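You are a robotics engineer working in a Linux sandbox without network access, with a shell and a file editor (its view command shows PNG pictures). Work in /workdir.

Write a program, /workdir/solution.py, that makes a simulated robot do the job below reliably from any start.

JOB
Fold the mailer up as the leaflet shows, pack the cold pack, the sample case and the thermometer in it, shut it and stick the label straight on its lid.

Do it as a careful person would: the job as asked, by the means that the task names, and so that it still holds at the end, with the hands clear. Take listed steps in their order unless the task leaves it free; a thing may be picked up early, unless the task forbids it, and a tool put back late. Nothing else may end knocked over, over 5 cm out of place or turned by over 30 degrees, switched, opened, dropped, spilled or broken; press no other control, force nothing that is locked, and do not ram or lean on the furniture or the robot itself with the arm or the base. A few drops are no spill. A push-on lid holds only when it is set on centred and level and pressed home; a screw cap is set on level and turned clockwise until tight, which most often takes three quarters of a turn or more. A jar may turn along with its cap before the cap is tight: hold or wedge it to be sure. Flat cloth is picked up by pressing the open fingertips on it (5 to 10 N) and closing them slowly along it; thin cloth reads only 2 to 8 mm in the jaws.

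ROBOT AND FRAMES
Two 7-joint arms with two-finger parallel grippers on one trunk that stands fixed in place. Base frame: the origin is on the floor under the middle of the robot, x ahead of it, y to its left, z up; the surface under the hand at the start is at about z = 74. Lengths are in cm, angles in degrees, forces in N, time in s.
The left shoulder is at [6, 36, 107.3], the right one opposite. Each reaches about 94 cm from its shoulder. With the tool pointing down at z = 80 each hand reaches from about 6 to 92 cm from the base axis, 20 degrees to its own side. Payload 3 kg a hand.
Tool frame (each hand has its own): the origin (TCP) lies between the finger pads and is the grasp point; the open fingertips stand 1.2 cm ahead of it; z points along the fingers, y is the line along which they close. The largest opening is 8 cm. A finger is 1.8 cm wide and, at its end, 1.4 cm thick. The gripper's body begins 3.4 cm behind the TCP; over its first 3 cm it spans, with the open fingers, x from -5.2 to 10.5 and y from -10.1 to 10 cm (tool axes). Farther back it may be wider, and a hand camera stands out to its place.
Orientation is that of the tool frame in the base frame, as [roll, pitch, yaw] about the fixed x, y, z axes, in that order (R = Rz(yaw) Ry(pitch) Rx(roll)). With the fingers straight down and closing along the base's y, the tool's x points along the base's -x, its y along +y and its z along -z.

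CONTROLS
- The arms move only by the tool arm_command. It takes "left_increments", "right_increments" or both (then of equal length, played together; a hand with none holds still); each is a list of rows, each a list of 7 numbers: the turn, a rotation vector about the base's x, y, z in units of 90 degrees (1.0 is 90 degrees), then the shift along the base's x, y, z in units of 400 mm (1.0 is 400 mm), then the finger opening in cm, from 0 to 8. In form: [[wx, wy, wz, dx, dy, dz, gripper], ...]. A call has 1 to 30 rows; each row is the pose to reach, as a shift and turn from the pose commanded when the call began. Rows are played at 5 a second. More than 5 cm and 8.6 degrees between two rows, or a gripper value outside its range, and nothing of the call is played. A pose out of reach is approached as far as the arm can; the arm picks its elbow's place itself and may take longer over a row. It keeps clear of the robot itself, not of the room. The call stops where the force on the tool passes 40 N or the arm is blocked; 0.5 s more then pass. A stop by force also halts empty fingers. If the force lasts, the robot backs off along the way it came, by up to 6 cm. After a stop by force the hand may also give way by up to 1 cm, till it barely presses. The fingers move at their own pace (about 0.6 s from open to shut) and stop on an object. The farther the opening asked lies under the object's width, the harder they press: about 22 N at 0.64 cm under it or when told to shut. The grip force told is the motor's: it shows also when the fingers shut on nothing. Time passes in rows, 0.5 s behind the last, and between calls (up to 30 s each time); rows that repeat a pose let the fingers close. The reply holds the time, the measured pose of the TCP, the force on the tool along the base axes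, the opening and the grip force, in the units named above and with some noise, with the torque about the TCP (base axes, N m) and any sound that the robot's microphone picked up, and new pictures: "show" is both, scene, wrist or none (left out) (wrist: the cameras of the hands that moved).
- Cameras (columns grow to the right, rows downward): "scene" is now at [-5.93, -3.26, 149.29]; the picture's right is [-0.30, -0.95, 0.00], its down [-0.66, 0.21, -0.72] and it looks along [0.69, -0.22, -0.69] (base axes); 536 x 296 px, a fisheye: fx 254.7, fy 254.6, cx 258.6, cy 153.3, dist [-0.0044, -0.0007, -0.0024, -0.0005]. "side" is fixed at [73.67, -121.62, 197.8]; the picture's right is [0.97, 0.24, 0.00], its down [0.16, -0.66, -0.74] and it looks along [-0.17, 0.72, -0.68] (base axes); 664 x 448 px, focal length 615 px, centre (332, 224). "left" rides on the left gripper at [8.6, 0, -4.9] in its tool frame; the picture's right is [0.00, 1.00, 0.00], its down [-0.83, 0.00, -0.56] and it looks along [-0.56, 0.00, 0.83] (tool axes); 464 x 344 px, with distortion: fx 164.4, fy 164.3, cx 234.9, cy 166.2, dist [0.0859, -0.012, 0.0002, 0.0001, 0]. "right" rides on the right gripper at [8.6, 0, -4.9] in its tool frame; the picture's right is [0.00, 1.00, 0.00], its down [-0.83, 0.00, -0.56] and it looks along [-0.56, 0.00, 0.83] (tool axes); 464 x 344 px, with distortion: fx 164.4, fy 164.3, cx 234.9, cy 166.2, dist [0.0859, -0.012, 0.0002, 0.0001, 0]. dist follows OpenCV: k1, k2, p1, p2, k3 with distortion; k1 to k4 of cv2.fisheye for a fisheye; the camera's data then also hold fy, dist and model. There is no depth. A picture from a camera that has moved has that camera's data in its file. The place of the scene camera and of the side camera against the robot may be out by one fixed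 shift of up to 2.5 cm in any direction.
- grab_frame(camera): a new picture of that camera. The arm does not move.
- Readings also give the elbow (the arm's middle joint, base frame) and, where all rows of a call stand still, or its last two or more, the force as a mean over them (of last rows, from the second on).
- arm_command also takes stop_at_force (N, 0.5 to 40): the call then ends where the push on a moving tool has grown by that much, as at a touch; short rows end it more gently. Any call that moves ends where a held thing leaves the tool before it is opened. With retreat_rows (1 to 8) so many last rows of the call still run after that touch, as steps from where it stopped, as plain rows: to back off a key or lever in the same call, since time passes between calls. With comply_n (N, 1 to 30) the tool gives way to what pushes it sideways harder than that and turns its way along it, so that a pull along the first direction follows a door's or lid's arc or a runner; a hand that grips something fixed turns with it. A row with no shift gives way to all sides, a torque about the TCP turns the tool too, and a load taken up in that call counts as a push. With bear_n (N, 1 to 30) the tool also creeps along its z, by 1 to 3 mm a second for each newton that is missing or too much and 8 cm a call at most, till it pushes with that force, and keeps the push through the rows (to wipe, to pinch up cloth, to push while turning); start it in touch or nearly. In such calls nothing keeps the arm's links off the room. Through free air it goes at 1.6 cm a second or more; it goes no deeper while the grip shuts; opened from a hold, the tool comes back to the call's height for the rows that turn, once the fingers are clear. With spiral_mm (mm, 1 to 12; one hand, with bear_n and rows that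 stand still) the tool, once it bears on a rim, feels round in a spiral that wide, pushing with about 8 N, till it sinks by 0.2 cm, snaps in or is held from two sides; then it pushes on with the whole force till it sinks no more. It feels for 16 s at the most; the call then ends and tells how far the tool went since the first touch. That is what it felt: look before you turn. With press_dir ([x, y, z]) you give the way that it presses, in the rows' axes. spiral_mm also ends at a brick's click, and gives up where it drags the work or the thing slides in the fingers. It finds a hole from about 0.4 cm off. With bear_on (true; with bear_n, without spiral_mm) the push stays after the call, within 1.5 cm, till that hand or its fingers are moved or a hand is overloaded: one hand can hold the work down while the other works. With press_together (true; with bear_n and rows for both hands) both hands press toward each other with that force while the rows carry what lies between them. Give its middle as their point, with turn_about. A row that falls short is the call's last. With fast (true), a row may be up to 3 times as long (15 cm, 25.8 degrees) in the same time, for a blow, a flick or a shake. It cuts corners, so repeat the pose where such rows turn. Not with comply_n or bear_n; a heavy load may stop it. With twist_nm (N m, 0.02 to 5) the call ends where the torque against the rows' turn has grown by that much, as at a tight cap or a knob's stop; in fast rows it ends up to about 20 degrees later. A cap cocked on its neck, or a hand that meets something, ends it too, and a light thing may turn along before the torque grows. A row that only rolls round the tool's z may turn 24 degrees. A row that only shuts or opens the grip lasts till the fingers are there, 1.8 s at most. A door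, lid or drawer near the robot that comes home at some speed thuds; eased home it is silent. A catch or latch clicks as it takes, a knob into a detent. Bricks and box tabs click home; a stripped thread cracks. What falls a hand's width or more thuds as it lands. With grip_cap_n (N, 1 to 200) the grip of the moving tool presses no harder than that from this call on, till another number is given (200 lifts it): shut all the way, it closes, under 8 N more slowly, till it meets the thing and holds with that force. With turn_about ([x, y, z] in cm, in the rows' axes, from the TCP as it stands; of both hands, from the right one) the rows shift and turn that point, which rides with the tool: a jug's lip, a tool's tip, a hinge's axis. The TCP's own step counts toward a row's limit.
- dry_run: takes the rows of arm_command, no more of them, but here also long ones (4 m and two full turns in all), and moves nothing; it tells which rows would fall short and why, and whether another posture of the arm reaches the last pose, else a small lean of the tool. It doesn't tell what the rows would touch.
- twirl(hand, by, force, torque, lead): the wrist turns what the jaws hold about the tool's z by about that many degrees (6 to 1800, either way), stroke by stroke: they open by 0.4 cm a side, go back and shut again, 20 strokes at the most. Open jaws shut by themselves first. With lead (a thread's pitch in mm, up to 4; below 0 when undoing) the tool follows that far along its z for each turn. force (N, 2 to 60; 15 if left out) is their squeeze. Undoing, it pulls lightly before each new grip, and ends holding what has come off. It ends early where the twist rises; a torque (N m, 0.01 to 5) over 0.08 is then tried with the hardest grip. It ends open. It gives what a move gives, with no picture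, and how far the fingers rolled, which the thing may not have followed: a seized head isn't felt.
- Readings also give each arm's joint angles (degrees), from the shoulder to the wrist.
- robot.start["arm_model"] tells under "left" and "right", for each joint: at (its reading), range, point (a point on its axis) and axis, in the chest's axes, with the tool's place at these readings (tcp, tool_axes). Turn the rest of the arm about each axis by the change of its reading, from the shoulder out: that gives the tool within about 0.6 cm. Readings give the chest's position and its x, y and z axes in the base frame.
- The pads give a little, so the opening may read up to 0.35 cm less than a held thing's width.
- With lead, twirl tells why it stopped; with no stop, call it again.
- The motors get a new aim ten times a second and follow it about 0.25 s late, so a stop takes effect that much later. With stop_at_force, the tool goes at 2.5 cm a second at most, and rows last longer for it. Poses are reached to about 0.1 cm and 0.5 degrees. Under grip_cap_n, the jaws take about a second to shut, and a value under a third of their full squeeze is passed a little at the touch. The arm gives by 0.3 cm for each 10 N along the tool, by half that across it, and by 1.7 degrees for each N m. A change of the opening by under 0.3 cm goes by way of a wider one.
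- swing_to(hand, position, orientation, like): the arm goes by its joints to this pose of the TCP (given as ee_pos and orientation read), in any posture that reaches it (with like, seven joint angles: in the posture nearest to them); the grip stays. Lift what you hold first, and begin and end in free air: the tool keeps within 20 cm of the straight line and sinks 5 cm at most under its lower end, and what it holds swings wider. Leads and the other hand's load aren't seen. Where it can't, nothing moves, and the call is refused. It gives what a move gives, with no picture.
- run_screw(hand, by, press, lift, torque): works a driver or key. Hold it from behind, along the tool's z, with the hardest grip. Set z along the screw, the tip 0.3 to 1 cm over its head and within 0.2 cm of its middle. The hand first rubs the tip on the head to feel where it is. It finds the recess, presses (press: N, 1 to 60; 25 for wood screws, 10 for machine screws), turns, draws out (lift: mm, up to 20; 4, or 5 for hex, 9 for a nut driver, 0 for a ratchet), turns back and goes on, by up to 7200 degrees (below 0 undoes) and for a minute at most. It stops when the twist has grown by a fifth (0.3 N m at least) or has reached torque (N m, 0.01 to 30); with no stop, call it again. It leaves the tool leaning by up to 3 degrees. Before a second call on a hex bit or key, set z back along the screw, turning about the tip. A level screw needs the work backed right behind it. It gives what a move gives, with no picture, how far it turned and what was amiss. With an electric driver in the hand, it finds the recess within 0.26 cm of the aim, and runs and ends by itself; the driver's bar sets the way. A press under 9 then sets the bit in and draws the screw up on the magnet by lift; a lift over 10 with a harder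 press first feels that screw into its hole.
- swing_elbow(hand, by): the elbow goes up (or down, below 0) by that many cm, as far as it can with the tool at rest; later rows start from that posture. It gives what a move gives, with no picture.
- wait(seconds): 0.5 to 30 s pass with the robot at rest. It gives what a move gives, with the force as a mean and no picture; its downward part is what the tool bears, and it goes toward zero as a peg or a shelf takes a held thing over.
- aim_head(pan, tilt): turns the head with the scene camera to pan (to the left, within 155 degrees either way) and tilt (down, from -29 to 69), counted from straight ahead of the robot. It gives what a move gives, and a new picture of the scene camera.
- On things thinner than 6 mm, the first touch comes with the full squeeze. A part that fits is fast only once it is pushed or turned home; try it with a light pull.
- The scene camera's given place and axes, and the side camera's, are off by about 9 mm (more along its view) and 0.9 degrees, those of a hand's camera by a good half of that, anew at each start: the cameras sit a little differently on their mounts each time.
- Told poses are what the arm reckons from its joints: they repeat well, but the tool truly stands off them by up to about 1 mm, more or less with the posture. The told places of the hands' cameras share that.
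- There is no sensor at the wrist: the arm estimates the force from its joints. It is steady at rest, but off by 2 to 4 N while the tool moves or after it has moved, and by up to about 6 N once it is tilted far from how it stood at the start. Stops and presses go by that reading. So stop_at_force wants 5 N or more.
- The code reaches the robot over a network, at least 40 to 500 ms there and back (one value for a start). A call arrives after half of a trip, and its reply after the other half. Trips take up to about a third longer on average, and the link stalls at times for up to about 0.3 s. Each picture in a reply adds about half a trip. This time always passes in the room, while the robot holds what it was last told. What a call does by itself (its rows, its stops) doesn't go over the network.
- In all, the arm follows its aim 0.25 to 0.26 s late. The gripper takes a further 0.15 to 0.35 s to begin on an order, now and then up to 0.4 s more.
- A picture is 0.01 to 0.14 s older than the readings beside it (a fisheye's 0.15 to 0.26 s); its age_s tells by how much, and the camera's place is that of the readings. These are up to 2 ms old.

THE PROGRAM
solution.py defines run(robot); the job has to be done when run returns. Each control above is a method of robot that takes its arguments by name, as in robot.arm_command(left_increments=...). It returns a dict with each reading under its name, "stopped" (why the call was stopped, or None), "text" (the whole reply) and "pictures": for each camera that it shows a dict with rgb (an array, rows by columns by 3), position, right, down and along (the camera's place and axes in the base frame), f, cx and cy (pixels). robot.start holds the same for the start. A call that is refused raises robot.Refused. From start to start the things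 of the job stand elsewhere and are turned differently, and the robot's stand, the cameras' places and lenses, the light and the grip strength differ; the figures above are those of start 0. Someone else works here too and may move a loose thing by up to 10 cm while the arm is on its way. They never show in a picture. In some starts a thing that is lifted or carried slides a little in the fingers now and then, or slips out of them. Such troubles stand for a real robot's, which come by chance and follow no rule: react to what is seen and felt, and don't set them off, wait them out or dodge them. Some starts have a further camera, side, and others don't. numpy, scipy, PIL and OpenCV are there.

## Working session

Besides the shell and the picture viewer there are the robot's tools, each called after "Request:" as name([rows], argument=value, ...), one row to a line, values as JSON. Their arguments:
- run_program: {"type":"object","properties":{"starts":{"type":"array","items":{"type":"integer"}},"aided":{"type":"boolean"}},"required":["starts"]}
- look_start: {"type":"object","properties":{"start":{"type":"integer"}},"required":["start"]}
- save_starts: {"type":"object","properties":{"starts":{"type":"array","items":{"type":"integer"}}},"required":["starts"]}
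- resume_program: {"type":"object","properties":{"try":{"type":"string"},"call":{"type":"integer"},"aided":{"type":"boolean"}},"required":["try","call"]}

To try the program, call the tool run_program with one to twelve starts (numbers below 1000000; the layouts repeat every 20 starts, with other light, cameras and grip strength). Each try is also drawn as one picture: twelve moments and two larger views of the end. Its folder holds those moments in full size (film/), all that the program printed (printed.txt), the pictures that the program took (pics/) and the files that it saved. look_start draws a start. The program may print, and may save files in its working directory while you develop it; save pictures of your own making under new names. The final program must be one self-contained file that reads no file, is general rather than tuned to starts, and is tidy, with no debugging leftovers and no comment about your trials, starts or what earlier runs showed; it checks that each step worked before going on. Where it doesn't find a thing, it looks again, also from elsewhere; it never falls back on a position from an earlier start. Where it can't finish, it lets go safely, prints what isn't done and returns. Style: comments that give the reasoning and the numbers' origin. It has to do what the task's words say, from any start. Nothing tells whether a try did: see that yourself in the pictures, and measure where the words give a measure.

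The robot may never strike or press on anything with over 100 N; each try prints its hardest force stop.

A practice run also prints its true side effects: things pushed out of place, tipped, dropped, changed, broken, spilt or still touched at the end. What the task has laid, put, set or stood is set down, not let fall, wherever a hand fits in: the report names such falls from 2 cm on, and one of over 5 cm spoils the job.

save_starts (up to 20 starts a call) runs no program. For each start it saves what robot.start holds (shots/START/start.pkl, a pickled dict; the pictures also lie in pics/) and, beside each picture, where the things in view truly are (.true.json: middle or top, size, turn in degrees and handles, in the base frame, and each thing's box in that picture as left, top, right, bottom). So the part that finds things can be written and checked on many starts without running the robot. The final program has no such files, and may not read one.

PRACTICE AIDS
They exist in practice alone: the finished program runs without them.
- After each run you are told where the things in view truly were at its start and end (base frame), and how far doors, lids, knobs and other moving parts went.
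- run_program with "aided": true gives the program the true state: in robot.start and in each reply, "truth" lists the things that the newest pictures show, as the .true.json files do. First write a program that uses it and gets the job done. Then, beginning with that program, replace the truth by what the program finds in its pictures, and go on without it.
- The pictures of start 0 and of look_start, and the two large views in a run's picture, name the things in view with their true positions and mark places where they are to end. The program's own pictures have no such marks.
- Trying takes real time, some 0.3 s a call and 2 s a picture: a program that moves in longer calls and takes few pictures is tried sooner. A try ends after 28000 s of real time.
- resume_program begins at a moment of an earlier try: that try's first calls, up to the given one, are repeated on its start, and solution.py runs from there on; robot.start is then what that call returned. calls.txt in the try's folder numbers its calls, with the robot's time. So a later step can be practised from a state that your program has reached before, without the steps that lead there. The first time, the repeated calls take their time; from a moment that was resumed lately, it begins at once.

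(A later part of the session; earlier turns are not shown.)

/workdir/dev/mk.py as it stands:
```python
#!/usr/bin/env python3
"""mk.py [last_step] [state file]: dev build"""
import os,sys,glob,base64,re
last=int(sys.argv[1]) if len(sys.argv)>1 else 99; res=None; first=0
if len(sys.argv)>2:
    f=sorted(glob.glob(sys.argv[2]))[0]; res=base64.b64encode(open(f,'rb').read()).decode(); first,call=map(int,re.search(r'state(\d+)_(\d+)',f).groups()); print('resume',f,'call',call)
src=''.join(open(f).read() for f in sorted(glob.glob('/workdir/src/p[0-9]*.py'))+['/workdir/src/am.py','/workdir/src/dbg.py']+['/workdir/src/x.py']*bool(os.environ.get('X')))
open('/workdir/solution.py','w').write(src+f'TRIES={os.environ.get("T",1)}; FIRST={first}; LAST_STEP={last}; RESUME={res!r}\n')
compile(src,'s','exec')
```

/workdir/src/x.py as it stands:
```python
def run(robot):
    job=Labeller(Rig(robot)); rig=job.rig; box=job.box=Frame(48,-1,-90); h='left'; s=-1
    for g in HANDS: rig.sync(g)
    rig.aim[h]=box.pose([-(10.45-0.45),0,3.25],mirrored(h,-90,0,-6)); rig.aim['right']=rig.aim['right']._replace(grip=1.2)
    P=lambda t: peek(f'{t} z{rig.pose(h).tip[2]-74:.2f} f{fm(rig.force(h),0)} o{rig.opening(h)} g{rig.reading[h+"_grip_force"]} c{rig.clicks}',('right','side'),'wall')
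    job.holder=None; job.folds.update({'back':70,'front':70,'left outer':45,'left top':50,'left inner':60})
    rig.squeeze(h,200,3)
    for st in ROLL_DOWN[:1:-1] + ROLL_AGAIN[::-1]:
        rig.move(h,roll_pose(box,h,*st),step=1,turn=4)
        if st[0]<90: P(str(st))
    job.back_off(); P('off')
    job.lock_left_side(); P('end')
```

Request:
resume_program(try="075_start40", call=294, aided=true)

```text
start 40: the program ran to its end; ended at 699 s after 115 calls; force stops 0; side effects: none; picture: runs/079_start40/film.png
truly, at the start (base frame, cm): mailer middle [49.9, 4.4, 74.1], turned 162.0 degrees; cold pack middle [59.8, 40.0, 74.9], turned -135.0 degrees; mailer inside top [49.7, 4.0, 74.3], turned 162.0 degrees; sample case middle [45.7, 44.7, 75.0], turned -59.0 degrees; thermometer middle [53.7, 23.0, 74.8], turned 170.0 degrees; label middle [50.3, -37.3, 81.5], turned -69.0 degrees; mailer back wall middle [46.9, -4.7, 74.1], turned to -0.0 degrees (shut 90.0, open 0.0); mailer right back ear middle [34.7, -0.6, 74.1], turned to 0.0 degrees (shut 90.0, open 0.0); mailer right front ear middle [40.5, 17.3, 74.1], turned to -0.0 degrees (shut 90.0, open 0.0); mailer right lid wing middle [33.0, -10.2, 74.1], turned to 0.0 degrees (shut 90.0, open 0.0); mailer lid middle [44.1, -13.6, 74.1], turned to 0.0 degrees (shut 90.0, open 0.0); mailer right outer wall middle [37.0, 8.6, 74.1], turned to 0.0 degrees (shut 90.0, open 0.0); mailer right wall top middle [33.7, 9.6, 74.1], turned to 0.0 degrees (shut 90.0, open 0.0); mailer front wall middle [52.8, 13.5, 74.1], turned to 0.0 degrees (shut 90.0, open 0.0); mailer tuck flap middle [41.3, -22.2, 74.1], turned to -0.0 degrees (shut 90.0, open 0.0); mailer right inner wall middle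 [30.4, 10.7, 74.1], turned to 0.0 degrees (shut 90.0, open 0.0)
truly, at the end (base frame, cm): mailer middle [48.3, -1.0, 74.1], turned -89.0 degrees; cold pack middle [59.8, 40.0, 74.9], turned -135.0 degrees; mailer inside top [48.7, -1.0, 74.3], turned -89.0 degrees; sample case middle [45.7, 44.7, 75.0], turned -59.0 degrees; thermometer middle [60.9, 28.7, 74.8], turned 170.0 degrees; label middle [50.3, -37.3, 81.5], turned -69.0 degrees; mailer right lid wing middle [56.2, -12.4, 86.8], turned to 0.3 degrees (shut 90.0, open 0.0); mailer right front ear middle [44.4, -12.0, 77.4], turned to 70.3 degrees (shut 90.0, open 0.0); mailer right back ear middle [52.6, -12.0, 77.4], turned to 67.0 degrees (shut 90.0, open 0.0); mailer right wall top middle [48.6, -18.0, 74.2], turned to -0.0 degrees (shut 90.0, open 0.0); mailer right inner wall middle [48.6, -21.4, 74.2], turned to -0.0 degrees (shut 90.0, open 0.0); mailer right outer wall middle [48.5, -14.5, 74.2], turned to 0.1 degrees (shut 90.0, open 0.0); mailer left lid wing middle [55.9, 10.7, 86.7], turned to 0.2 degrees (shut 90.0, open 0.0); mailer lid middle [56.1, -0.9, 86.6], turned to -0.6 degrees (shut 90.0, open 0.0); mailer left wall top middle [48.2, 9.0, 80.5], turned to 79.7 degrees (shut 90.0, open 0.0); mailer tuck flap middle [57.1, -0.9, 95.6], turned to 0.1 degrees (shut 90.0, open 0.0)
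truly, parts that move: mailer back wall turns from 90 (shut) to 0 (open) degrees: -0 at the start, -0 to 87.7 on the way, 84 at the end; mailer right back ear turns from 90 (shut) to 0 (open) degrees: 0 at the start, 0 to 127.7 on the way, 67 at the end; mailer right front ear turns from 90 (shut) to 0 (open) degrees: -0 at the start, -0 to 140.2 on the way, 70.3 at the end; mailer right lid wing turns from 90 (shut) to 0 (open) degrees: 0 at the start, 0 to 0.4 on the way, 0.3 at the end; mailer lid turns from 90 (shut) to 0 (open) degrees: 0 at the start, -0.8 to 0 on the way, -0.6 at the end; mailer right outer wall turns from 90 (shut) to 0 (open) degrees: 0 at the start, 0 to 0.4 on the way, 0.1 at the end; mailer right wall top turns from 90 (shut) to 0 (open) degrees: 0 at the start, -0.1 to 0 on the way, -0 at the end; mailer front wall turns from 90 (shut) to 0 (open) degrees: 0 at the start, 0 to 90.3 on the way, 84 at the end
```

```bash
cd /workdir; tail -n +6 $(ls -d runs/* | tail -1)/log.txt | cut -c1-200
```

```text
  k27r 0.97 48,1,-91 err -0.0,-0.0,-0.4 F=63/62 B=65/63 LFE=89/81 LBE=90/85 LO=47/50 LT=50/47 LI=60/56 RFE=67/63
  k28r 0.95 48,1,-91 err -0.0,-0.0,-0.4
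  k29r 0.98 48,5,-91 err 0.1,-0.1,-0.8 F=81/82 B=62/58
  k30r 0.96 48,5,-91 err 0.1,-0.1,-0.7 F=75/75 RFE=72/71 RBE=67
  k31r 0.96 48,-1,-91 err -0.1,-0.1,-0.6 F=82/81
  k32l 0.96 48,-1,-89 err -0.1,0.0,-0.2 F=100/90 B=90/88 LO=47 RBE=67/65
   TEXT 373 roll_flap:1409 seat_tabs:1442 heard: click, click
  k33l 0.97 48,-1,-89 err -0.1,0.1,-0.2 B=85 LO=85 LT=83/80
  peek 380 end z23.92 f-2,-3,-2 o7.97 g0.1 c2 LWT=79.7 [48.3, -1.0, 74.1]
```

```bash
cd /workdir; T=3 dev/mk.py
```

```text
(no output)
```

Request:
run_program(starts=[40,41,42,43,45,47,48,51], aided=true)

```text
start 40: the program ran to its end; ended at 1093 s after 635 calls; force stops 0; side effects: none; picture: runs/080_start40/film.png
truly, at the start (base frame, cm): mailer middle [49.9, 4.4, 74.1], turned 162.0 degrees; cold pack middle [59.8, 40.0, 74.9], turned -135.0 degrees; mailer inside top [49.7, 4.0, 74.3], turned 162.0 degrees; sample case middle [45.7, 44.7, 75.0], turned -59.0 degrees; thermometer middle [53.7, 23.0, 74.8], turned 170.0 degrees; label middle [50.3, -37.3, 81.5], turned -69.0 degrees; mailer back wall middle [46.9, -4.7, 74.1], turned to -0.0 degrees (shut 90.0, open 0.0); mailer right back ear middle [34.7, -0.6, 74.1], turned to 0.0 degrees (shut 90.0, open 0.0); mailer right front ear middle [40.5, 17.3, 74.1], turned to -0.0 degrees (shut 90.0, open 0.0); mailer right lid wing middle [33.0, -10.2, 74.1], turned to 0.0 degrees (shut 90.0, open 0.0); mailer lid middle [44.1, -13.6, 74.1], turned to 0.0 degrees (shut 90.0, open 0.0); mailer right outer wall middle [37.0, 8.6, 74.1], turned to 0.0 degrees (shut 90.0, open 0.0); mailer right wall top middle [33.7, 9.6, 74.1], turned to 0.0 degrees (shut 90.0, open 0.0); mailer front wall middle [52.8, 13.5, 74.1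], turned to 0.0 degrees (shut 90.0, open 0.0); mailer tuck flap middle [41.3, -22.2, 74.1], turned to -0.0 degrees (shut 90.0, open 0.0); mailer right inner wall middle [30.4, 10.7, 74.1], turned to 0.0 degrees (shut 90.0, open 0.0)
truly, at the end (base frame, cm): mailer middle [47.9, -3.3, 74.1], turned -90.0 degrees; mailer inside top [48.3, -3.3, 74.3], turned -90.0 degrees; sample case middle [48.2, 1.1, 75.3], turned -91.0 degrees; thermometer middle [48.4, -3.6, 75.1], turned -90.0 degrees; label middle [47.6, -5.0, 80.4], turned -89.0 degrees; label feeder middle [53.6, -36.1, 77.7], turned -69.0 degrees; mailer right wall top middle [47.9, -13.4, 80.5], turned to 80.5 degrees (shut 90.0, open 0.0); mailer right outer wall middle [47.9, -13.7, 77.3], turned to 89.6 degrees (shut 90.0, open 0.0); mailer right lid wing middle [48.1, -12.6, 77.9], turned to 89.1 degrees (shut 90.0, open 0.0); mailer right front ear middle [44.0, -13.3, 77.5], turned to 89.6 degrees (shut 90.0, open 0.0); mailer right inner wall middle [47.9, -13.0, 77.5], turned to 98.8 degrees (shut 90.0, open 0.0); mailer right back ear middle [51.5, -13.4, 77.2], turned to 89.6 degrees (shut 90.0, open 0.0); mailer left wall top middle [48.0, 6.7, 80.5], turned to 79.4 degrees (shut 90.0, open 0.0); mailer left outer wall middle [48.0, 7.0, 77.3], turned to 89.6 degrees (shut 90.0, open 0.0); mailer left front ear middle [44.1, 6.7, 77.5], turned to 89.5 degrees (shut 90.0, open 0.0); mailer left inner wall middle [48.0, 6.3, 77.5], turned to 99.9 degrees (shut 90.0, open 0.0)
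truly, parts that move: mailer back wall turns from 90 (shut) to 0 (open) degrees: -0 at the start, -0 to 135.8 on the way, 89.1 at the end; mailer right back ear turns from 90 (shut) to 0 (open) degrees: 0 at the start, 0 to 163.1 on the way, 89.6 at the end; mailer right front ear turns from 90 (shut) to 0 (open) degrees: -0 at the start, -0 to 172 on the way, 89.6 at the end; mailer right lid wing turns from 90 (shut) to 0 (open) degrees: 0 at the start, 0 to 165.7 on the way, 89.1 at the end; mailer lid turns from 90 (shut) to 0 (open) degrees: 0 at the start, -1.3 to 93 on the way, 93 at the end; mailer right outer wall turns from 90 (shut) to 0 (open) degrees: 0 at the start, -0.5 to 90.7 on the way, 89.6 at the end; mailer right wall top turns from 90 (shut) to 0 (open) degrees: 0 at the start, 0 to 97.9 on the way, 80.5 at the end; mailer front wall turns from 90 (shut) to 0 (open) degrees: 0 at the start, -19.3 to 121.6 on the way, 84.1 at the end

start 41: the program ran to its end; ended at 971 s after 577 calls; force stops 0; side effects: none; picture: runs/080_start41/film.png
truly, at the start (base frame, cm): mailer middle [39.5, -2.0, 74.1], turned -118.0 degrees; cold pack middle [60.0, 33.9, 74.9], turned 33.0 degrees; mailer inside top [39.8, -2.2, 74.3], turned -118.0 degrees; sample case middle [40.0, 28.3, 75.0], turned -10.0 degrees; thermometer middle [44.4, 43.6, 74.8], turned 95.0 degrees; label middle [51.1, -34.4, 81.5], turned -114.0 degrees; mailer lid middle [56.2, -11.0, 74.1], turned to -0.0 degrees (shut 90.0, open 0.0); mailer back wall middle [47.9, -6.5, 74.1], turned to -0.0 degrees (shut 90.0, open 0.0); mailer right lid wing middle [50.8, -21.2, 74.1], turned to 0.0 degrees (shut 90.0, open 0.0); mailer tuck flap middle [64.1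, -15.3, 74.1], turned to -0.0 degrees (shut 90.0, open 0.0); mailer left lid wing middle [61.7, -0.9, 74.1], turned to 0.0 degrees (shut 90.0, open 0.0); mailer right back ear middle [41.7, -17.8, 74.1], turned to 0.0 degrees (shut 90.0, open 0.0); mailer left back ear middle [53.9, 4.9, 74.1], turned to 0.0 degrees (shut 90.0, open 0.0); mailer right outer wall middle [33.1, -13.9, 74.1], turned to 0.0 degrees (shut 90.0, open 0.0); mailer left outer wall middle [45.9, 9.9, 74.1], turned to 0.0 degrees (shut 90.0, open 0.0); label feeder middle [54.3, -35.8, 77.7], turned -114.0 degrees
truly, at the end (base frame, cm): mailer middle [48.3, -3.5, 74.1], turned -90.0 degrees; cold pack middle [49.1, -8.2, 75.2], turned 89.0 degrees; mailer inside top [48.7, -3.5, 74.3], turned -90.0 degrees; sample case middle [48.5, 1.2, 75.3], turned 90.0 degrees; thermometer middle [48.9, -3.6, 75.1], turned -90.0 degrees; label middle [47.9, -5.2, 80.4], turned -89.0 degrees; label feeder middle [54.3, -35.8, 77.7], turned -114.0 degrees; mailer right wall top middle [48.4, -13.5, 80.5], turned to 80.7 degrees (shut 90.0, open 0.0); mailer right outer wall middle [48.4, -13.8, 77.3], turned to 89.6 degrees (shut 90.0, open 0.0); mailer right front ear middle [44.5, -13.5, 77.5], turned to 89.7 degrees (shut 90.0, open 0.0); mailer right lid wing middle [48.6, -12.7, 77.9], turned to 89.5 degrees (shut 90.0, open 0.0); mailer right inner wall middle [48.4, -13.1, 77.5], turned to 98.6 degrees (shut 90.0, open 0.0); mailer right back ear middle [52.0, -13.5, 77.2], turned to 89.6 degrees (shut 90.0, open 0.0); mailer left wall top middle [48.2, 6.6, 80.5], turned to 79.4 degrees (shut 90.0, open 0.0); mailer left outer wall middle [48.2, 6.9, 77.3], turned to 89.6 degrees (shut 90.0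, open 0.0); mailer left front ear middle [44.4, 6.5, 77.5], turned to 89.6 degrees (shut 90.0, open 0.0)
truly, parts that move: mailer lid turns from 90 (shut) to 0 (open) degrees: -0 at the start, -1.1 to 93.6 on the way, 93.6 at the end; mailer back wall turns from 90 (shut) to 0 (open) degrees: -0 at the start, -0 to 136.1 on the way, 88.5 at the end; mailer right lid wing turns from 90 (shut) to 0 (open) degrees: 0 at the start, 0 to 168.7 on the way, 89.5 at the end; mailer tuck flap turns from 90 (shut) to 0 (open) degrees: -0 at the start, -0 to 107.1 on the way, 85.6 at the end; mailer left lid wing turns from 90 (shut) to 0 (open) degrees: 0 at the start, 0 to 166.3 on the way, 89.2 at the end; mailer right back ear turns from 90 (shut) to 0 (open) degrees: 0 at the start, 0 to 163.2 on the way, 89.6 at the end; mailer left back ear turns from 90 (shut) to 0 (open) degrees: 0 at the start, 0 to 168.5 on the way, 89.6 at the end; mailer right outer wall turns from 90 (shut) to 0 (open) degrees: 0 at the start, -0.6 to 90.4 on the way, 89.6 at the end

start 42: the program ran to its end; ended at 1213 s after 585 calls; force stops 0; side effects: none; picture: runs/080_start42/film.png
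truly, at the start (base frame, cm): mailer middle [52.9, -2.4, 74.1], turned -90.0 degrees; cold pack middle [56.8, 33.9, 74.9], turned 95.0 degrees; mailer inside top [53.3, -2.4, 74.3], turned -90.0 degrees; sample case middle [69.3, 25.7, 75.0], turned -29.0 degrees; thermometer middle [67.8, 41.1, 74.8], turned 145.0 degrees; label middle [60.2, -29.9, 81.5], turned -124.0 degrees; label feeder middle [63.1, -31.9, 77.7], turned -124.0 degrees; mailer right back ear middle [62.2, -15.3, 74.1], turned to 0.0 degrees (shut 90.0, open 0.0); mailer right lid wing middle [71.9, -14.1, 74.1], turned to 0.0 degrees (shut 90.0, open 0.0); mailer right wall top middle [52.8, -19.3, 74.1], turned to 0.0 degrees (shut 90.0, open 0.0); mailer right inner wall middle [52.7, -22.8, 74.1], turned to 0.0 degrees (shut 90.0, open 0.0); mailer right outer wall middle [52.8, -15.9, 74.1], turned to 0.0 degrees (shut 90.0, open 0.0); mailer back wall middle [62.4, -2.4, 74.1], turned to -0.0 degrees (shut 90.0, open 0.0); mailer lid middle [71.8, -2.5, 74.1], turned to -0.0 degrees (shut 90.0, open 0.0); mailer right front ear middle [43.4, -15.1, 74.1], turned to -0.0 degrees (shut 90.0, open 0.0); mailer left inner wall middle [53.0, 18.1, 74.1], turned to 0.0 degrees (shut 90.0, open 0.0)
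truly, at the end (base frame, cm): mailer middle [47.8, -2.4, 74.1], turned -90.0 degrees; cold pack middle [48.3, -7.2, 75.2], turned -88.0 degrees; mailer inside top [48.2, -2.4, 74.3], turned -90.0 degrees; label middle [47.5, -4.1, 80.4], turned -89.0 degrees; mailer right wall top middle [47.8, -12.4, 80.5], turned to 81.5 degrees (shut 90.0, open 0.0); label feeder middle [63.1, -31.9, 77.7], turned -125.0 degrees; mailer right outer wall middle [47.8, -12.8, 77.3], turned to 89.6 degrees (shut 90.0, open 0.0); mailer right front ear middle [44.0, -12.4, 77.5], turned to 89.8 degrees (shut 90.0, open 0.0); mailer right lid wing middle [48.0, -11.7, 77.9], turned to 89.1 degrees (shut 90.0, open 0.0); mailer right inner wall middle [47.8, -12.1, 77.4], turned to 97.8 degrees (shut 90.0, open 0.0); mailer right back ear middle [51.4, -12.4, 77.2], turned to 89.6 degrees (shut 90.0, open 0.0); mailer left wall top middle [47.8, 7.6, 80.5], turned to 80.0 degrees (shut 90.0, open 0.0); mailer left outer wall middle [47.8, 7.9, 77.3], turned to 89.6 degrees (shut 90.0, open 0.0); mailer left front ear middle [44.0, 7.6, 77.5], turned to 89.5 degrees (shut 90.0, open 0.0); mailer left inner wall middle [47.8, 7.2, 77.5], turned to 99.2 degrees (shut 90.0, open 0.0); mailer left lid wing middle [48.1, 6.8, 77.9], turned to 89.8 degrees (shut 90.0, open 0.0)
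truly, parts that move: mailer right back ear turns from 90 (shut) to 0 (open) degrees: 0 at the start, 0 to 163.7 on the way, 89.6 at the end; mailer right lid wing turns from 90 (shut) to 0 (open) degrees: 0 at the start, 0 to 165.7 on the way, 89.1 at the end; mailer right wall top turns from 90 (shut) to 0 (open) degrees: 0 at the start, -0.4 to 98.5 on the way, 81.5 at the end; mailer right inner wall turns from 90 (shut) to 0 (open) degrees: 0 at the start, -0.5 to 109.7 on the way, 97.8 at the end; mailer right outer wall turns from 90 (shut) to 0 (open) degrees: 0 at the start, -4.8 to 90.5 on the way, 89.6 at the end; mailer back wall turns from 90 (shut) to 0 (open) degrees: -0 at the start, -0 to 136.1 on the way, 89.2 at the end; mailer lid turns from 90 (shut) to 0 (open) degrees: -0 at the start, -1.3 to 92.9 on the way, 92.9 at the end; mailer right front ear turns from 90 (shut) to 0 (open) degrees: -0 at the start, -0 to 172 on the way, 89.8 at the end

start 43: the program ran to its end; ended at 1404 s after 761 calls; force stops 0; side effects: none; picture: runs/080_start43/film.png
truly, at the start (base frame, cm): mailer middle [53.0, -7.0, 74.1], turned 91.0 degrees; cold pack middle [58.0, 27.2, 74.9], turned -149.0 degrees; mailer inside top [52.6, -7.0, 74.3], turned 91.0 degrees; sample case middle [40.2, 41.2, 75.0], turned -103.0 degrees; thermometer middle [38.9, 20.8, 74.8], turned -99.0 degrees; label middle [35.3, -35.4, 81.5], turned -125.0 degrees; mailer left front ear middle [62.6, -19.7, 74.1], turned to -0.0 degrees (shut 90.0, open 0.0); mailer left outer wall middle [53.2, -20.5, 74.1], turned to 0.0 degrees (shut 90.0, open 0.0); mailer left wall top middle [53.2, -24.0, 74.1], turned to 0.0 degrees (shut 90.0, open 0.0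); mailer front wall middle [62.5, -6.8, 74.1], turned to 0.0 degrees (shut 90.0, open 0.0); mailer left inner wall middle [53.3, -27.4, 74.1], turned to 0.0 degrees (shut 90.0, open 0.0); mailer left back ear middle [43.7, -20.0, 74.1], turned to 0.0 degrees (shut 90.0, open 0.0); mailer right inner wall middle [52.6, 13.4, 74.1], turned to 0.0 degrees (shut 90.0, open 0.0); mailer back wall middle [43.4, -7.1, 74.1], turned to -0.0 degrees (shut 90.0, open 0.0); mailer right wall top middle [52.7, 10.0, 74.1], turned to 0.0 degrees (shut 90.0, open 0.0); mailer leaflet middle [77.0, 4.7, 87.3], turned -88.0 degrees
truly, at the end (base frame, cm): mailer middle [47.6, -2.9, 74.1], turned -90.0 degrees; label middle [47.4, -4.6, 80.4], turned -89.0 degrees; label feeder middle [38.2, -37.5, 77.7], turned -125.0 degrees; mailer right wall top middle [47.5, -12.9, 80.5], turned to 80.0 degrees (shut 90.0, open 0.0); mailer right outer wall middle [47.5, -13.2, 77.3], turned to 89.6 degrees (shut 90.0, open 0.0); mailer right lid wing middle [47.8, -12.1, 77.9], turned to 90.4 degrees (shut 90.0, open 0.0); mailer right front ear middle [43.7, -12.9, 77.5], turned to 89.7 degrees (shut 90.0, open 0.0); mailer right inner wall middle [47.5, -12.5, 77.5], turned to 99.2 degrees (shut 90.0, open 0.0); mailer left wall top middle [47.6, 7.1, 80.5], turned to 79.8 degrees (shut 90.0, open 0.0); mailer left outer wall middle [47.6, 7.5, 77.3], turned to 89.6 degrees (shut 90.0, open 0.0); mailer left front ear middle [43.8, 7.2, 77.5], turned to 89.6 degrees (shut 90.0, open 0.0); mailer left inner wall middle [47.6, 6.8, 77.5], turned to 99.4 degrees (shut 90.0, open 0.0); mailer left lid wing middle [47.9, 6.3, 77.9], turned to 89.8 degrees (shut 90.0, open 0.0); mailer lid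 middle [47.9, -2.9, 80.2], turned to 93.1 degrees (shut 90.0, open 0.0); mailer tuck flap middle [41.6, -2.8, 77.2], turned to 86.1 degrees (shut 90.0, open 0.0); mailer front wall middle [40.9, -2.8, 77.3], turned to 83.9 degrees (shut 90.0, open 0.0)
truly, parts that move: mailer left front ear turns from 90 (shut) to 0 (open) degrees: -0 at the start, -14.7 to 167.3 on the way, 89.6 at the end; mailer left outer wall turns from 90 (shut) to 0 (open) degrees: 0 at the start, -0.1 to 93.5 on the way, 89.6 at the end; mailer left wall top turns from 90 (shut) to 0 (open) degrees: 0 at the start, 0 to 99.4 on the way, 79.8 at the end; mailer front wall turns from 90 (shut) to 0 (open) degrees: 0 at the start, -20.1 to 121.4 on the way, 83.9 at the end; mailer left inner wall turns from 90 (shut) to 0 (open) degrees: 0 at the start, 0 to 110.4 on the way, 99.4 at the end; mailer left back ear turns from 90 (shut) to 0 (open) degrees: 0 at the start, 0 to 171 on the way, 89.6 at the end; mailer right inner wall turns from 90 (shut) to 0 (open) degrees: 0 at the start, 0 to 118.3 on the way, 99.2 at the end; mailer back wall turns from 90 (shut) to 0 (open) degrees: -0 at the start, -0 to 136.3 on the way, 89 at the end

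start 45: the program ran to its end; ended at 1269 s after 681 calls; force stops 0; side effects: none; picture: runs/080_start45/film.png
truly, at the start (base frame, cm): mailer middle [37.0, -1.4, 74.1], turned -85.0 degrees; cold pack middle [48.1, 35.5, 74.9], turned -144.0 degrees; mailer inside top [37.4, -1.4, 74.3], turned -85.0 degrees; sample case middle [34.5, 32.2, 75.0], turned -101.0 degrees; thermometer middle [57.7, 28.6, 74.8], turned -161.0 degrees; label middle [60.8, -24.7, 81.5], turned -81.0 degrees; label feeder middle [64.3, -24.2, 77.7], turned -81.0 degrees; mailer right lid wing middle [56.9, -11.4, 74.1], turned to 0.0 degrees (shut 90.0, open 0.0); mailer leaflet middle [84.6, 0.0, 87.3], turned -90.0 degrees; mailer tuck flap middle [64.8, 0.9, 74.1], turned to -0.0 degrees (shut 90.0, open 0.0); mailer lid middle [55.8, 0.1, 74.1], turned to -0.0 degrees (shut 90.0, open 0.0); mailer right back ear middle [47.4, -13.5, 74.1], turned to 0.0 degrees (shut 90.0, open 0.0); mailer back wall middle [46.5, -0.6, 74.1], turned to -0.0 degrees (shut 90.0, open 0.0); mailer left lid wing middle [55.0, 11.6, 74.1], turned to 0.0 degrees (shut 90.0, open 0.0); mailer left back ear middle [45.3, 12.2, 74.1], turned to 0.0 degrees (shut 90.0, open 0.0); mailer right wall top middle [38.3, -18.3, 74.1], turned to 0.0 degrees (shut 90.0, open 0.0)
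truly, at the end (base frame, cm): label middle [47.8, -4.0, 80.4], turned -88.0 degrees; mailer right wall top middle [48.0, -12.5, 80.5], turned to 80.9 degrees (shut 90.0, open 0.0); mailer right outer wall middle [48.0, -12.8, 77.3], turned to 89.6 degrees (shut 90.0, open 0.0); label feeder middle [64.3, -24.2, 77.7], turned -81.0 degrees; mailer right front ear middle [44.2, -12.5, 77.5], turned to 89.6 degrees (shut 90.0, open 0.0); mailer right lid wing middle [48.3, -11.7, 77.9], turned to 89.1 degrees (shut 90.0, open 0.0); mailer right inner wall middle [48.0, -12.1, 77.5], turned to 98.3 degrees (shut 90.0, open 0.0); mailer left wall top middle [47.8, 7.6, 80.5], turned to 80.2 degrees (shut 90.0, open 0.0); mailer left outer wall middle [47.8, 7.9, 77.3], turned to 89.6 degrees (shut 90.0, open 0.0); mailer left front ear middle [44.0, 7.5, 77.5], turned to 89.5 degrees (shut 90.0, open 0.0); mailer left inner wall middle [47.8, 7.2, 77.5], turned to 99.0 degrees (shut 90.0, open 0.0); mailer lid middle [48.2, -2.4, 80.2], turned to 93.4 degrees (shut 90.0, open 0.0); mailer tuck flap middle [41.9, -2.5, 77.2], turned to 85.8 degrees (shut 90.0, open 0.0); mailer front wall middle [41.2, -2.5, 77.3], turned to 84.0 degrees (shut 90.0, open 0.0); mailer back wall middle [54.4, -2.4, 77.3], turned to 88.7 degrees (shut 90.0, open 0.0)
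truly, parts that move: mailer right lid wing turns from 90 (shut) to 0 (open) degrees: 0 at the start, 0 to 165 on the way, 89.1 at the end; mailer tuck flap turns from 90 (shut) to 0 (open) degrees: -0 at the start, -0.3 to 106.6 on the way, 85.8 at the end; mailer lid turns from 90 (shut) to 0 (open) degrees: -0 at the start, -1.2 to 93.4 on the way, 93.4 at the end; mailer right back ear turns from 90 (shut) to 0 (open) degrees: 0 at the start, 0 to 162.5 on the way, 89.6 at the end; mailer back wall turns from 90 (shut) to 0 (open) degrees: -0 at the start, -0.1 to 135.7 on the way, 88.7 at the end; mailer left lid wing turns from 90 (shut) to 0 (open) degrees: 0 at the start, 0 to 164.7 on the way, 89.1 at the end; mailer left back ear turns from 90 (shut) to 0 (open) degrees: 0 at the start, 0 to 169.4 on the way, 89.6 at the end; mailer right wall top turns from 90 (shut) to 0 (open) degrees: 0 at the start, 0 to 99.1 on the way, 80.9 at the end

start 47: the program ran to its end; ended at 732 s after 443 calls; force stops 3, the hardest at 42 N; side effects: none; picture: runs/080_start47/film.png
truly, at the start (base frame, cm): mailer middle [33.6, -3.5, 74.1], turned -101.0 degrees; cold pack middle [55.7, 29.5, 74.9], turned 17.0 degrees; mailer inside top [34.0, -3.5, 74.3], turned -101.0 degrees; sample case middle [29.1, 49.3, 75.0], turned -103.0 degrees; thermometer middle [27.1, 37.9, 74.8], turned 59.0 degrees; label middle [35.0, -34.9, 81.5], turned -88.0 degrees; mailer lid middle [52.2, -7.0, 74.1], turned to -0.0 degrees (shut 90.0, open 0.0); mailer back wall middle [43.0, -5.3, 74.1], turned to -0.0 degrees (shut 90.0, open 0.0); mailer left lid wing middle [54.5, 4.3, 74.1], turned to 0.0 degrees (shut 90.0, open 0.0); mailer left back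 ear middle [45.3, 7.4, 74.1], turned to 0.0 degrees (shut 90.0, open 0.0); mailer tuck flap middle [61.1, -8.7, 74.1], turned to -0.0 degrees (shut 90.0, open 0.0); mailer right lid wing middle [50.2, -18.4, 74.1], turned to 0.0 degrees (shut 90.0, open 0.0); mailer right back ear middle [40.5, -17.9, 74.1], turned to 0.0 degrees (shut 90.0, open 0.0); mailer left inner wall middle [37.5, 16.6, 74.1], turned to 0.0 degrees (shut 90.0, open 0.0); mailer left outer wall middle [36.2, 9.8, 74.1], turned to 0.0 degrees (shut 90.0, open 0.0); mailer right outer wall middle [31.1, -16.7, 74.1], turned to 0.0 degrees (shut 90.0, open 0.0)
truly, at the end (base frame, cm): mailer middle [49.2, 5.2, 74.1], turned -92.0 degrees; cold pack middle [56.1, 32.8, 74.9], turned 17.0 degrees; mailer inside top [49.6, 5.1, 74.3], turned -92.0 degrees; sample case middle [29.1, 49.3, 75.0], turned -103.0 degrees; thermometer middle [27.1, 37.9, 74.8], turned 59.0 degrees; label middle [35.0, -34.9, 81.5], turned -88.0 degrees; mailer left inner wall middle [49.6, 16.7, 81.0], turned to 56.8 degrees (shut 90.0, open 0.0); mailer left wall top middle [49.7, 19.5, 79.3], turned to 46.6 degrees (shut 90.0, open 0.0); label feeder middle [38.6, -34.8, 77.7], turned -88.0 degrees; mailer left lid wing middle [61.7, 16.3, 85.5], turned to 0.2 degrees (shut 90.0, open 0.0); mailer left front ear middle [44.2, 15.8, 78.2], turned to 80.1 degrees (shut 90.0, open 0.0); mailer left outer wall middle [49.7, 17.5, 76.6], turned to 50.2 degrees (shut 90.0, open 0.0); mailer left back ear middle [54.8, 15.2, 78.1], turned to 86.1 degrees (shut 90.0, open 0.0); mailer right inner wall middle [48.5, -15.2, 74.2], turned to 0.7 degrees (shut 90.0, open 0.0); mailer right lid wing middle [60.9, -6.8, 85.5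], turned to -0.5 degrees (shut 90.0, open 0.0); mailer tuck flap middle [65.4, 4.6, 93.4], turned to 0.0 degrees (shut 90.0, open 0.0)
truly, parts that move: mailer lid turns from 90 (shut) to 0 (open) degrees: -0 at the start, -1.1 to 3.3 on the way, -0.7 at the end; mailer back wall turns from 90 (shut) to 0 (open) degrees: -0 at the start, -0 to 135.8 on the way, 63.6 at the end; mailer left lid wing turns from 90 (shut) to 0 (open) degrees: 0 at the start, 0 to 0.3 on the way, 0.2 at the end; mailer left back ear turns from 90 (shut) to 0 (open) degrees: 0 at the start, 0 to 169.8 on the way, 86.1 at the end; mailer tuck flap turns from 90 (shut) to 0 (open) degrees: -0 at the start, -0 to 0.1 on the way, 0 at the end; mailer right lid wing turns from 90 (shut) to 0 (open) degrees: 0 at the start, -3.2 to 0.1 on the way, -0.5 at the end; mailer right back ear turns from 90 (shut) to 0 (open) degrees: 0 at the start, 0 to 135.4 on the way, 72 at the end; mailer left inner wall turns from 90 (shut) to 0 (open) degrees: 0 at the start, 0 to 110.7 on the way, 56.8 at the end

start 48: the program ran to its end; ended at 1106 s after 668 calls; force stops 2, the hardest at 40 N; side effects: none; picture: runs/080_start48/film.png
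truly, at the start (base frame, cm): mailer middle [37.8, -4.3, 74.1], turned -78.0 degrees; cold pack middle [33.5, 32.3, 74.9], turned 127.0 degrees; mailer inside top [38.2, -4.2, 74.3], turned -78.0 degrees; sample case middle [51.3, 37.5, 75.0], turned -67.0 degrees; thermometer middle [43.9, 47.2, 74.8], turned -26.0 degrees; label middle [60.2, -28.3, 81.5], turned -61.0 degrees; mailer right lid wing middle [58.9, -11.7, 74.1], turned to 0.0 degrees (shut 90.0, open 0.0); label feeder middle [63.3, -26.6, 77.7], turned -61.0 degrees; mailer right back ear middle [49.7, -15.0, 74.1], turned to 0.0 degrees (shut 90.0, open 0.0); mailer lid middle [56.4, -0.4, 74.1], turned to -0.0 degrees (shut 90.0, open 0.0); mailer back wall middle [47.2, -2.3, 74.1], turned to -0.0 degrees (shut 90.0, open 0.0); mailer tuck flap middle [65.2, 1.5, 74.1], turned to -0.0 degrees (shut 90.0, open 0.0); mailer right outer wall middle [40.6, -17.5, 74.1], turned to 0.0 degrees (shut 90.0, open 0.0); mailer right wall top middle [41.3, -20.9, 74.1], turned to 0.0 degrees (shut 90.0, open 0.0); mailer right inner wall middle [42.1, -24.3, 74.1], turned to 0.0 degrees (shut 90.0, open 0.0); mailer leaflet middle [85.2, 1.9, 87.3], turned -90.0 degrees
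truly, at the end (base frame, cm): mailer middle [48.0, -2.8, 74.1], turned -91.0 degrees; cold pack middle [48.5, -7.8, 75.2], turned -90.0 degrees; mailer inside top [48.4, -2.8, 74.3], turned -91.0 degrees; sample case middle [48.4, 2.0, 75.3], turned -91.0 degrees; thermometer middle [48.1, -2.9, 75.1], turned -90.0 degrees; label middle [47.8, -4.3, 80.4], turned -90.0 degrees; mailer right wall top middle [47.9, -12.8, 80.5], turned to 81.0 degrees (shut 90.0, open 0.0); label feeder middle [63.3, -26.5, 77.7], turned -61.0 degrees; mailer right outer wall middle [47.9, -13.2, 77.3], turned to 89.6 degrees (shut 90.0, open 0.0); mailer right lid wing middle [48.1, -12.1, 77.9], turned to 89.1 degrees (shut 90.0, open 0.0); mailer right front ear middle [44.1, -12.8, 77.5], turned to 89.8 degrees (shut 90.0, open 0.0); mailer right inner wall middle [47.9, -12.5, 77.5], turned to 98.3 degrees (shut 90.0, open 0.0); mailer right back ear middle [51.5, -12.9, 77.2], turned to 89.6 degrees (shut 90.0, open 0.0); mailer left wall top middle [48.1, 7.2, 80.5], turned to 79.3 degrees (shut 90.0, open 0.0); mailer left outer wall middle [48.1, 7.5, 77.3], turned to 89.6 degrees (shut 90.0, open 0.0); mailer left front ear middle [44.2, 7.2, 77.5], turned to 89.6 degrees (shut 90.0, open 0.0)
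truly, parts that move: mailer right lid wing turns from 90 (shut) to 0 (open) degrees: 0 at the start, 0 to 165.7 on the way, 89.1 at the end; mailer right back ear turns from 90 (shut) to 0 (open) degrees: 0 at the start, 0 to 163.2 on the way, 89.6 at the end; mailer lid turns from 90 (shut) to 0 (open) degrees: -0 at the start, -1.3 to 92.8 on the way, 92.8 at the end; mailer back wall turns from 90 (shut) to 0 (open) degrees: -0 at the start, -0 to 136.1 on the way, 89.3 at the end; mailer tuck flap turns from 90 (shut) to 0 (open) degrees: -0 at the start, -0 to 108 on the way, 86.5 at the end; mailer right outer wall turns from 90 (shut) to 0 (open) degrees: 0 at the start, -0.8 to 90.4 on the way, 89.6 at the end; mailer right wall top turns from 90 (shut) to 0 (open) degrees: 0 at the start, -0.1 to 98.5 on the way, 81 at the end; mailer right inner wall turns from 90 (shut) to 0 (open) degrees: 0 at the start, -0.1 to 112.4 on the way, 98.3 at the end

start 51: the program ran to its end; ended at 1650 s after 864 calls; force stops 0; side effects: send label is still touched; send label does not stay where it was left; picture: runs/080_start51/film.png
truly, at the start (base frame, cm): mailer middle [38.5, 5.9, 74.1], turned -60.0 degrees; cold pack middle [44.0, 33.1, 74.9], turned 166.0 degrees; mailer inside top [38.8, 6.1, 74.3], turned -60.0 degrees; sample case middle [34.7, 38.7, 75.0], turned -167.0 degrees; thermometer middle [25.6, 40.4, 74.8], turned -44.0 degrees; label middle [31.8, -35.0, 81.5], turned -129.0 degrees; mailer right outer wall middle [45.2, -5.8, 74.1], turned to 0.0 degrees (shut 90.0, open 0.0); mailer right wall top middle [46.9, -8.8, 74.1], turned to 0.0 degrees (shut 90.0, open 0.0); mailer right back ear middle [53.0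, -0.6, 74.1], turned to 0.0 degrees (shut 90.0, open 0.0); mailer right inner wall middle [48.6, -11.8, 74.1], turned to 0.0 degrees (shut 90.0, open 0.0); mailer right front ear middle [36.7, -9.9, 74.1], turned to -0.0 degrees (shut 90.0, open 0.0); mailer back wall middle [46.8, 10.7, 74.1], turned to -0.0 degrees (shut 90.0, open 0.0); mailer right lid wing middle [60.8, 5.3, 74.1], turned to 0.0 degrees (shut 90.0, open 0.0); mailer front wall middle [30.2, 1.2, 74.1], turned to 0.0 degrees (shut 90.0, open 0.0); mailer lid middle [54.9, 15.3, 74.1], turned to -0.0 degrees (shut 90.0, open 0.0); mailer leaflet middle [79.6, 0.0, 87.3], turned -90.0 degrees
truly, at the end (base frame, cm): label middle [49.3, -28.9, 98.4], turned -180.0 degrees; label feeder middle [34.5, -37.2, 77.7], turned -129.0 degrees; mailer right wall top middle [47.6, -12.9, 80.5], turned to 79.8 degrees (shut 90.0, open 0.0); mailer right outer wall middle [47.6, -13.2, 77.3], turned to 89.6 degrees (shut 90.0, open 0.0); mailer right lid wing middle [47.8, -12.1, 78.0], turned to 89.0 degrees (shut 90.0, open 0.0); mailer right front ear middle [43.8, -12.9, 77.5], turned to 89.5 degrees (shut 90.0, open 0.0); mailer right inner wall middle [47.6, -12.5, 77.5], turned to 99.4 degrees (shut 90.0, open 0.0); mailer left wall top middle [47.6, 7.1, 80.5], turned to 80.6 degrees (shut 90.0, open 0.0); mailer left outer wall middle [47.6, 7.5, 77.3], turned to 89.6 degrees (shut 90.0, open 0.0); mailer left inner wall middle [47.6, 6.8, 77.5], turned to 98.6 degrees (shut 90.0, open 0.0); mailer lid middle [47.9, -2.9, 80.4], turned to 91.9 degrees (shut 90.0, open 0.0); mailer tuck flap middle [41.6, -2.9, 77.5], turned to 87.0 degrees (shut 90.0, open 0.0); mailer front wall middle [40.9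, -2.9, 77.3], turned to 84.0 degrees (shut 90.0, open 0.0); mailer back wall middle [54.1, -2.9, 77.3], turned to 88.5 degrees (shut 90.0, open 0.0)
truly, parts that move: mailer right outer wall turns from 90 (shut) to 0 (open) degrees: 0 at the start, -0.9 to 90.5 on the way, 89.6 at the end; mailer right wall top turns from 90 (shut) to 0 (open) degrees: 0 at the start, -0.3 to 97.7 on the way, 79.8 at the end; mailer right back ear turns from 90 (shut) to 0 (open) degrees: 0 at the start, 0 to 164 on the way, 89.6 at the end; mailer right inner wall turns from 90 (shut) to 0 (open) degrees: 0 at the start, 0 to 114.7 on the way, 99.4 at the end; mailer right front ear turns from 90 (shut) to 0 (open) degrees: -0 at the start, -0 to 171.5 on the way, 89.5 at the end; mailer back wall turns from 90 (shut) to 0 (open) degrees: -0 at the start, -0 to 136.2 on the way, 88.5 at the end; mailer right lid wing turns from 90 (shut) to 0 (open) degrees: 0 at the start, -4.9 to 164.9 on the way, 89 at the end; mailer front wall turns from 90 (shut) to 0 (open) degrees: 0 at the start, -20.7 to 121.3 on the way, 84 at the end
```

```bash
cd /workdir; cat dev/sum.sh; H=12 W=200 dev/sum.sh
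```

```text
#!/bin/bash
# failures of the newest call, briefly
cd /workdir; n=${R:-$(ls runs | tail -1 | cut -d_ -f1)}; for d in runs/${n}_*; do echo "## $d: $(grep '^==' $d/log.txt | tail -1)"; grep -vE '^  k|^  table|^==|click, click|^PRINT Could|^  fit|^  inspect' $d/log.txt | sed -E 's/ (move|together|travel|f|call|_answer):[0-9]+//g; s/\(the readings are from after the stop\)//; s/; the commanded pose is now the measured one//' | cut -c1-${W:-190} | head -${H:-10}; done; date +%T
## runs/080_start40: == 19 take the hands away call 631 t=1088
## runs/080_start41: == 19 take the hands away call 573 t=966
   TEXT 135 fold_back_wall:1336 the left forearm leant on something, up to 7 N
   TEXT 136 fold_back_wall:1337 the left forearm leant on something, up to 5 N
## runs/080_start42: == 19 take the hands away call 581 t=1206
   TEXT 153 fold_back_wall:1336 the left forearm leant on something, up to 4 N
   TEXT 262 roll_flap:1409 seat_tabs:1427 stopped in row 3 (left hand): the held thing left the tool
## runs/080_start43: == 19 take the hands away call 757 t=1397
   TEXT 238 fold_back_wall:1336 the left forearm leant on something, up to 8 N
   TEXT 239 fold_back_wall:1337 the left forearm leant on something, up to 5 N
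FAIL Failed('the tabs of the right wall have not clicked') lock_right_side:1483 roll_flap:1416
  truth BW=84 FW=88 LBE=90 LFE=90 LIW=99 LOW=90 LWT=80 RBE=86 RFE=89 RIW=60 ROW=52 RWT=56 [48.0, 6.9, 74.3] -90.0
## runs/080_start45: == 19 take the hands away call 677 t=1262
FAIL OutOfReach('a pose is out of reach') make_way:1613 pick:1567 draw_out:1559 shift:655 easy_rows:606
  truth [37.0, -1.4, 74.1] -85.0
FAIL Failed('the label is not in sight in the fingers') lay_label:1820 ins:1990 inspect:1798
  truth BW=89 FW=84 LBE=90 LFE=90 LIW=99 LLW=89 LOW=90 LWT=80 L=92 RBE=90 RFE=90 RIW=98 RLW=89 ROW=90 RWT=81 TF=87 [47.8, -2.4, 74.1] -89.0
FAIL Failed('the label is not in sight in the fingers') lay_label:1820 ins:1990 inspect:1798
  truth BW=89 FW=84 LBE=90 LFE=90 LIW=99 LLW=89 LOW=90 LWT=80 L=92 RBE=90 RFE=90 RIW=98 RLW=89 ROW=90 RWT=81 TF=87 [47.8, -2.4, 74.1] -89.0
## runs/080_start47: == 6 lock the left side call 372 t=609
   TEXT 107 lift_front_wall:1308 stopped in row 2 (left hand): the force on the tool passed its limit at 40 N 
   TEXT 181 fold_back_wall:1336 the left forearm leant on something, up to 9 N
   TEXT 182 fold_back_wall:1337 the left forearm leant on something, up to 6 N
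FAIL Failed('the tabs of the left wall have not clicked') lock_left_side:1469 roll_flap:1416
  truth BW=83 FW=83 LBE=90 LFE=90 LIW=105 LOW=90 LWT=70 RBE=67 RFE=69 [48.4, 2.7, 74.1] -89.0
   TEXT 345 lock_left_side:1459 fold_ears:1367 stopped in row 24 (left hand): the force on the tool passed its limit at 42 N 
FAIL Failed('the mailer is not clearly in sight') lock_left_side:1459 fold_ears:1374 check:1154 watch:1145
  truth BW=81 FW=81 LBE=89 LFE=89 LIW=88 LOW=88 LWT=61 RBE=72 RFE=73 ROW=-2 [48.7, 2.9, 75.0] -87.0
   TEXT 427 roll_flap:1409 seat_tabs:1441 stopped in row 2 (left hand): the force on the tool passed its limit at 40 N 
FAIL Failed('the arm stopped: stopped in row 2 (left hand): the force on the tool passed its limit at 40 N ') lock_left_side:1469 roll_flap:1409 seat_tabs:1441
  truth BW=83 FW=83 LBE=86 LFE=80 LIW=57 LOW=50 LWT=47 RBE=72 RFE=76 [49.2, 5.2, 74.1] -92.0
PRINT Not done: lock the left side, fold the right ears, raise the right flap, lock the right side, pack the cold pack, pack the sample case, pack the thermometer, fold the right wing, fold the tuck, 
## runs/080_start48: == 19 take the hands away call 664 t=1101
   TEXT 94 lift_front_wall:1308 stopped in row 4 (left hand): the force on the tool passed its limit at 40 N 
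   TEXT 126 lift_front_wall:1308 stopped in row 3 (left hand): the force on the tool passed its limit at 40 N 
   TEXT 415 lock_right_side:1483 roll_flap:1407 stopped in row 7 (right hand): the held thing left the tool
   TEXT 427 roll_flap:1409 seat_tabs:1442 stopped in row 1 (right hand): the held thing left the tool
## runs/080_start51: == 17 lay the label on call 830 t=1587
   TEXT 137 fold_back_wall:1336 the left forearm leant on something, up to 7 N
   TEXT 138 fold_back_wall:1337 the left forearm leant on something, up to 5 N
FAIL Failed('the tabs of the left wall have not clicked') lock_left_side:1469 roll_flap:1416
  truth BW=83 FW=83 LBE=90 LFE=90 LIW=109 LOW=90 LWT=69 RBE=66 RFE=69 [48.2, -3.2, 74.1] -89.0
FAIL Failed('the hand has caught on the card') lock_left_side:1459 fold_ears:1373
  truth BW=80 FW=80 LBE=89 LFE=89 LIW=86 LOW=88 LWT=53 RBE=100 RFE=74 ROW=14 [47.7, 3.2, 75.3] -91.0
FAIL Failed('the tabs of the right wall have not clicked') lock_right_side:1483 roll_flap:1416
  truth BW=84 FW=88 LBE=90 LFE=90 LIW=98 LOW=90 LWT=81 RBE=87 RFE=89 RIW=61 ROW=52 RWT=55 [49.0, 3.9, 74.2] -90.0
FAIL Failed('the label is not in sight in the fingers') lay_label:1820 ins:1990 inspect:1798
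  truth BW=88 FW=84 LBE=90 LFE=90 LIW=99 LLW=89 LOW=90 LWT=81 L=92 RBE=90 RFE=90 RIW=99 RLW=89 ROW=90 RWT=80 TF=87 [47.6, -2.9, 74.1] -90.0
FAIL Failed('the label is not in sight in the fingers') lay_label:1820 ins:1990 inspect:1798
  truth BW=88 FW=84 LBE=90 LFE=90 LIW=99 LLW=89 LOW=90 LWT=81 L=92 RBE=90 RFE=90 RIW=99 RLW=89 ROW=90 RWT=80 TF=87 [47.6, -2.9, 74.1] -90.0
00:32:01
```

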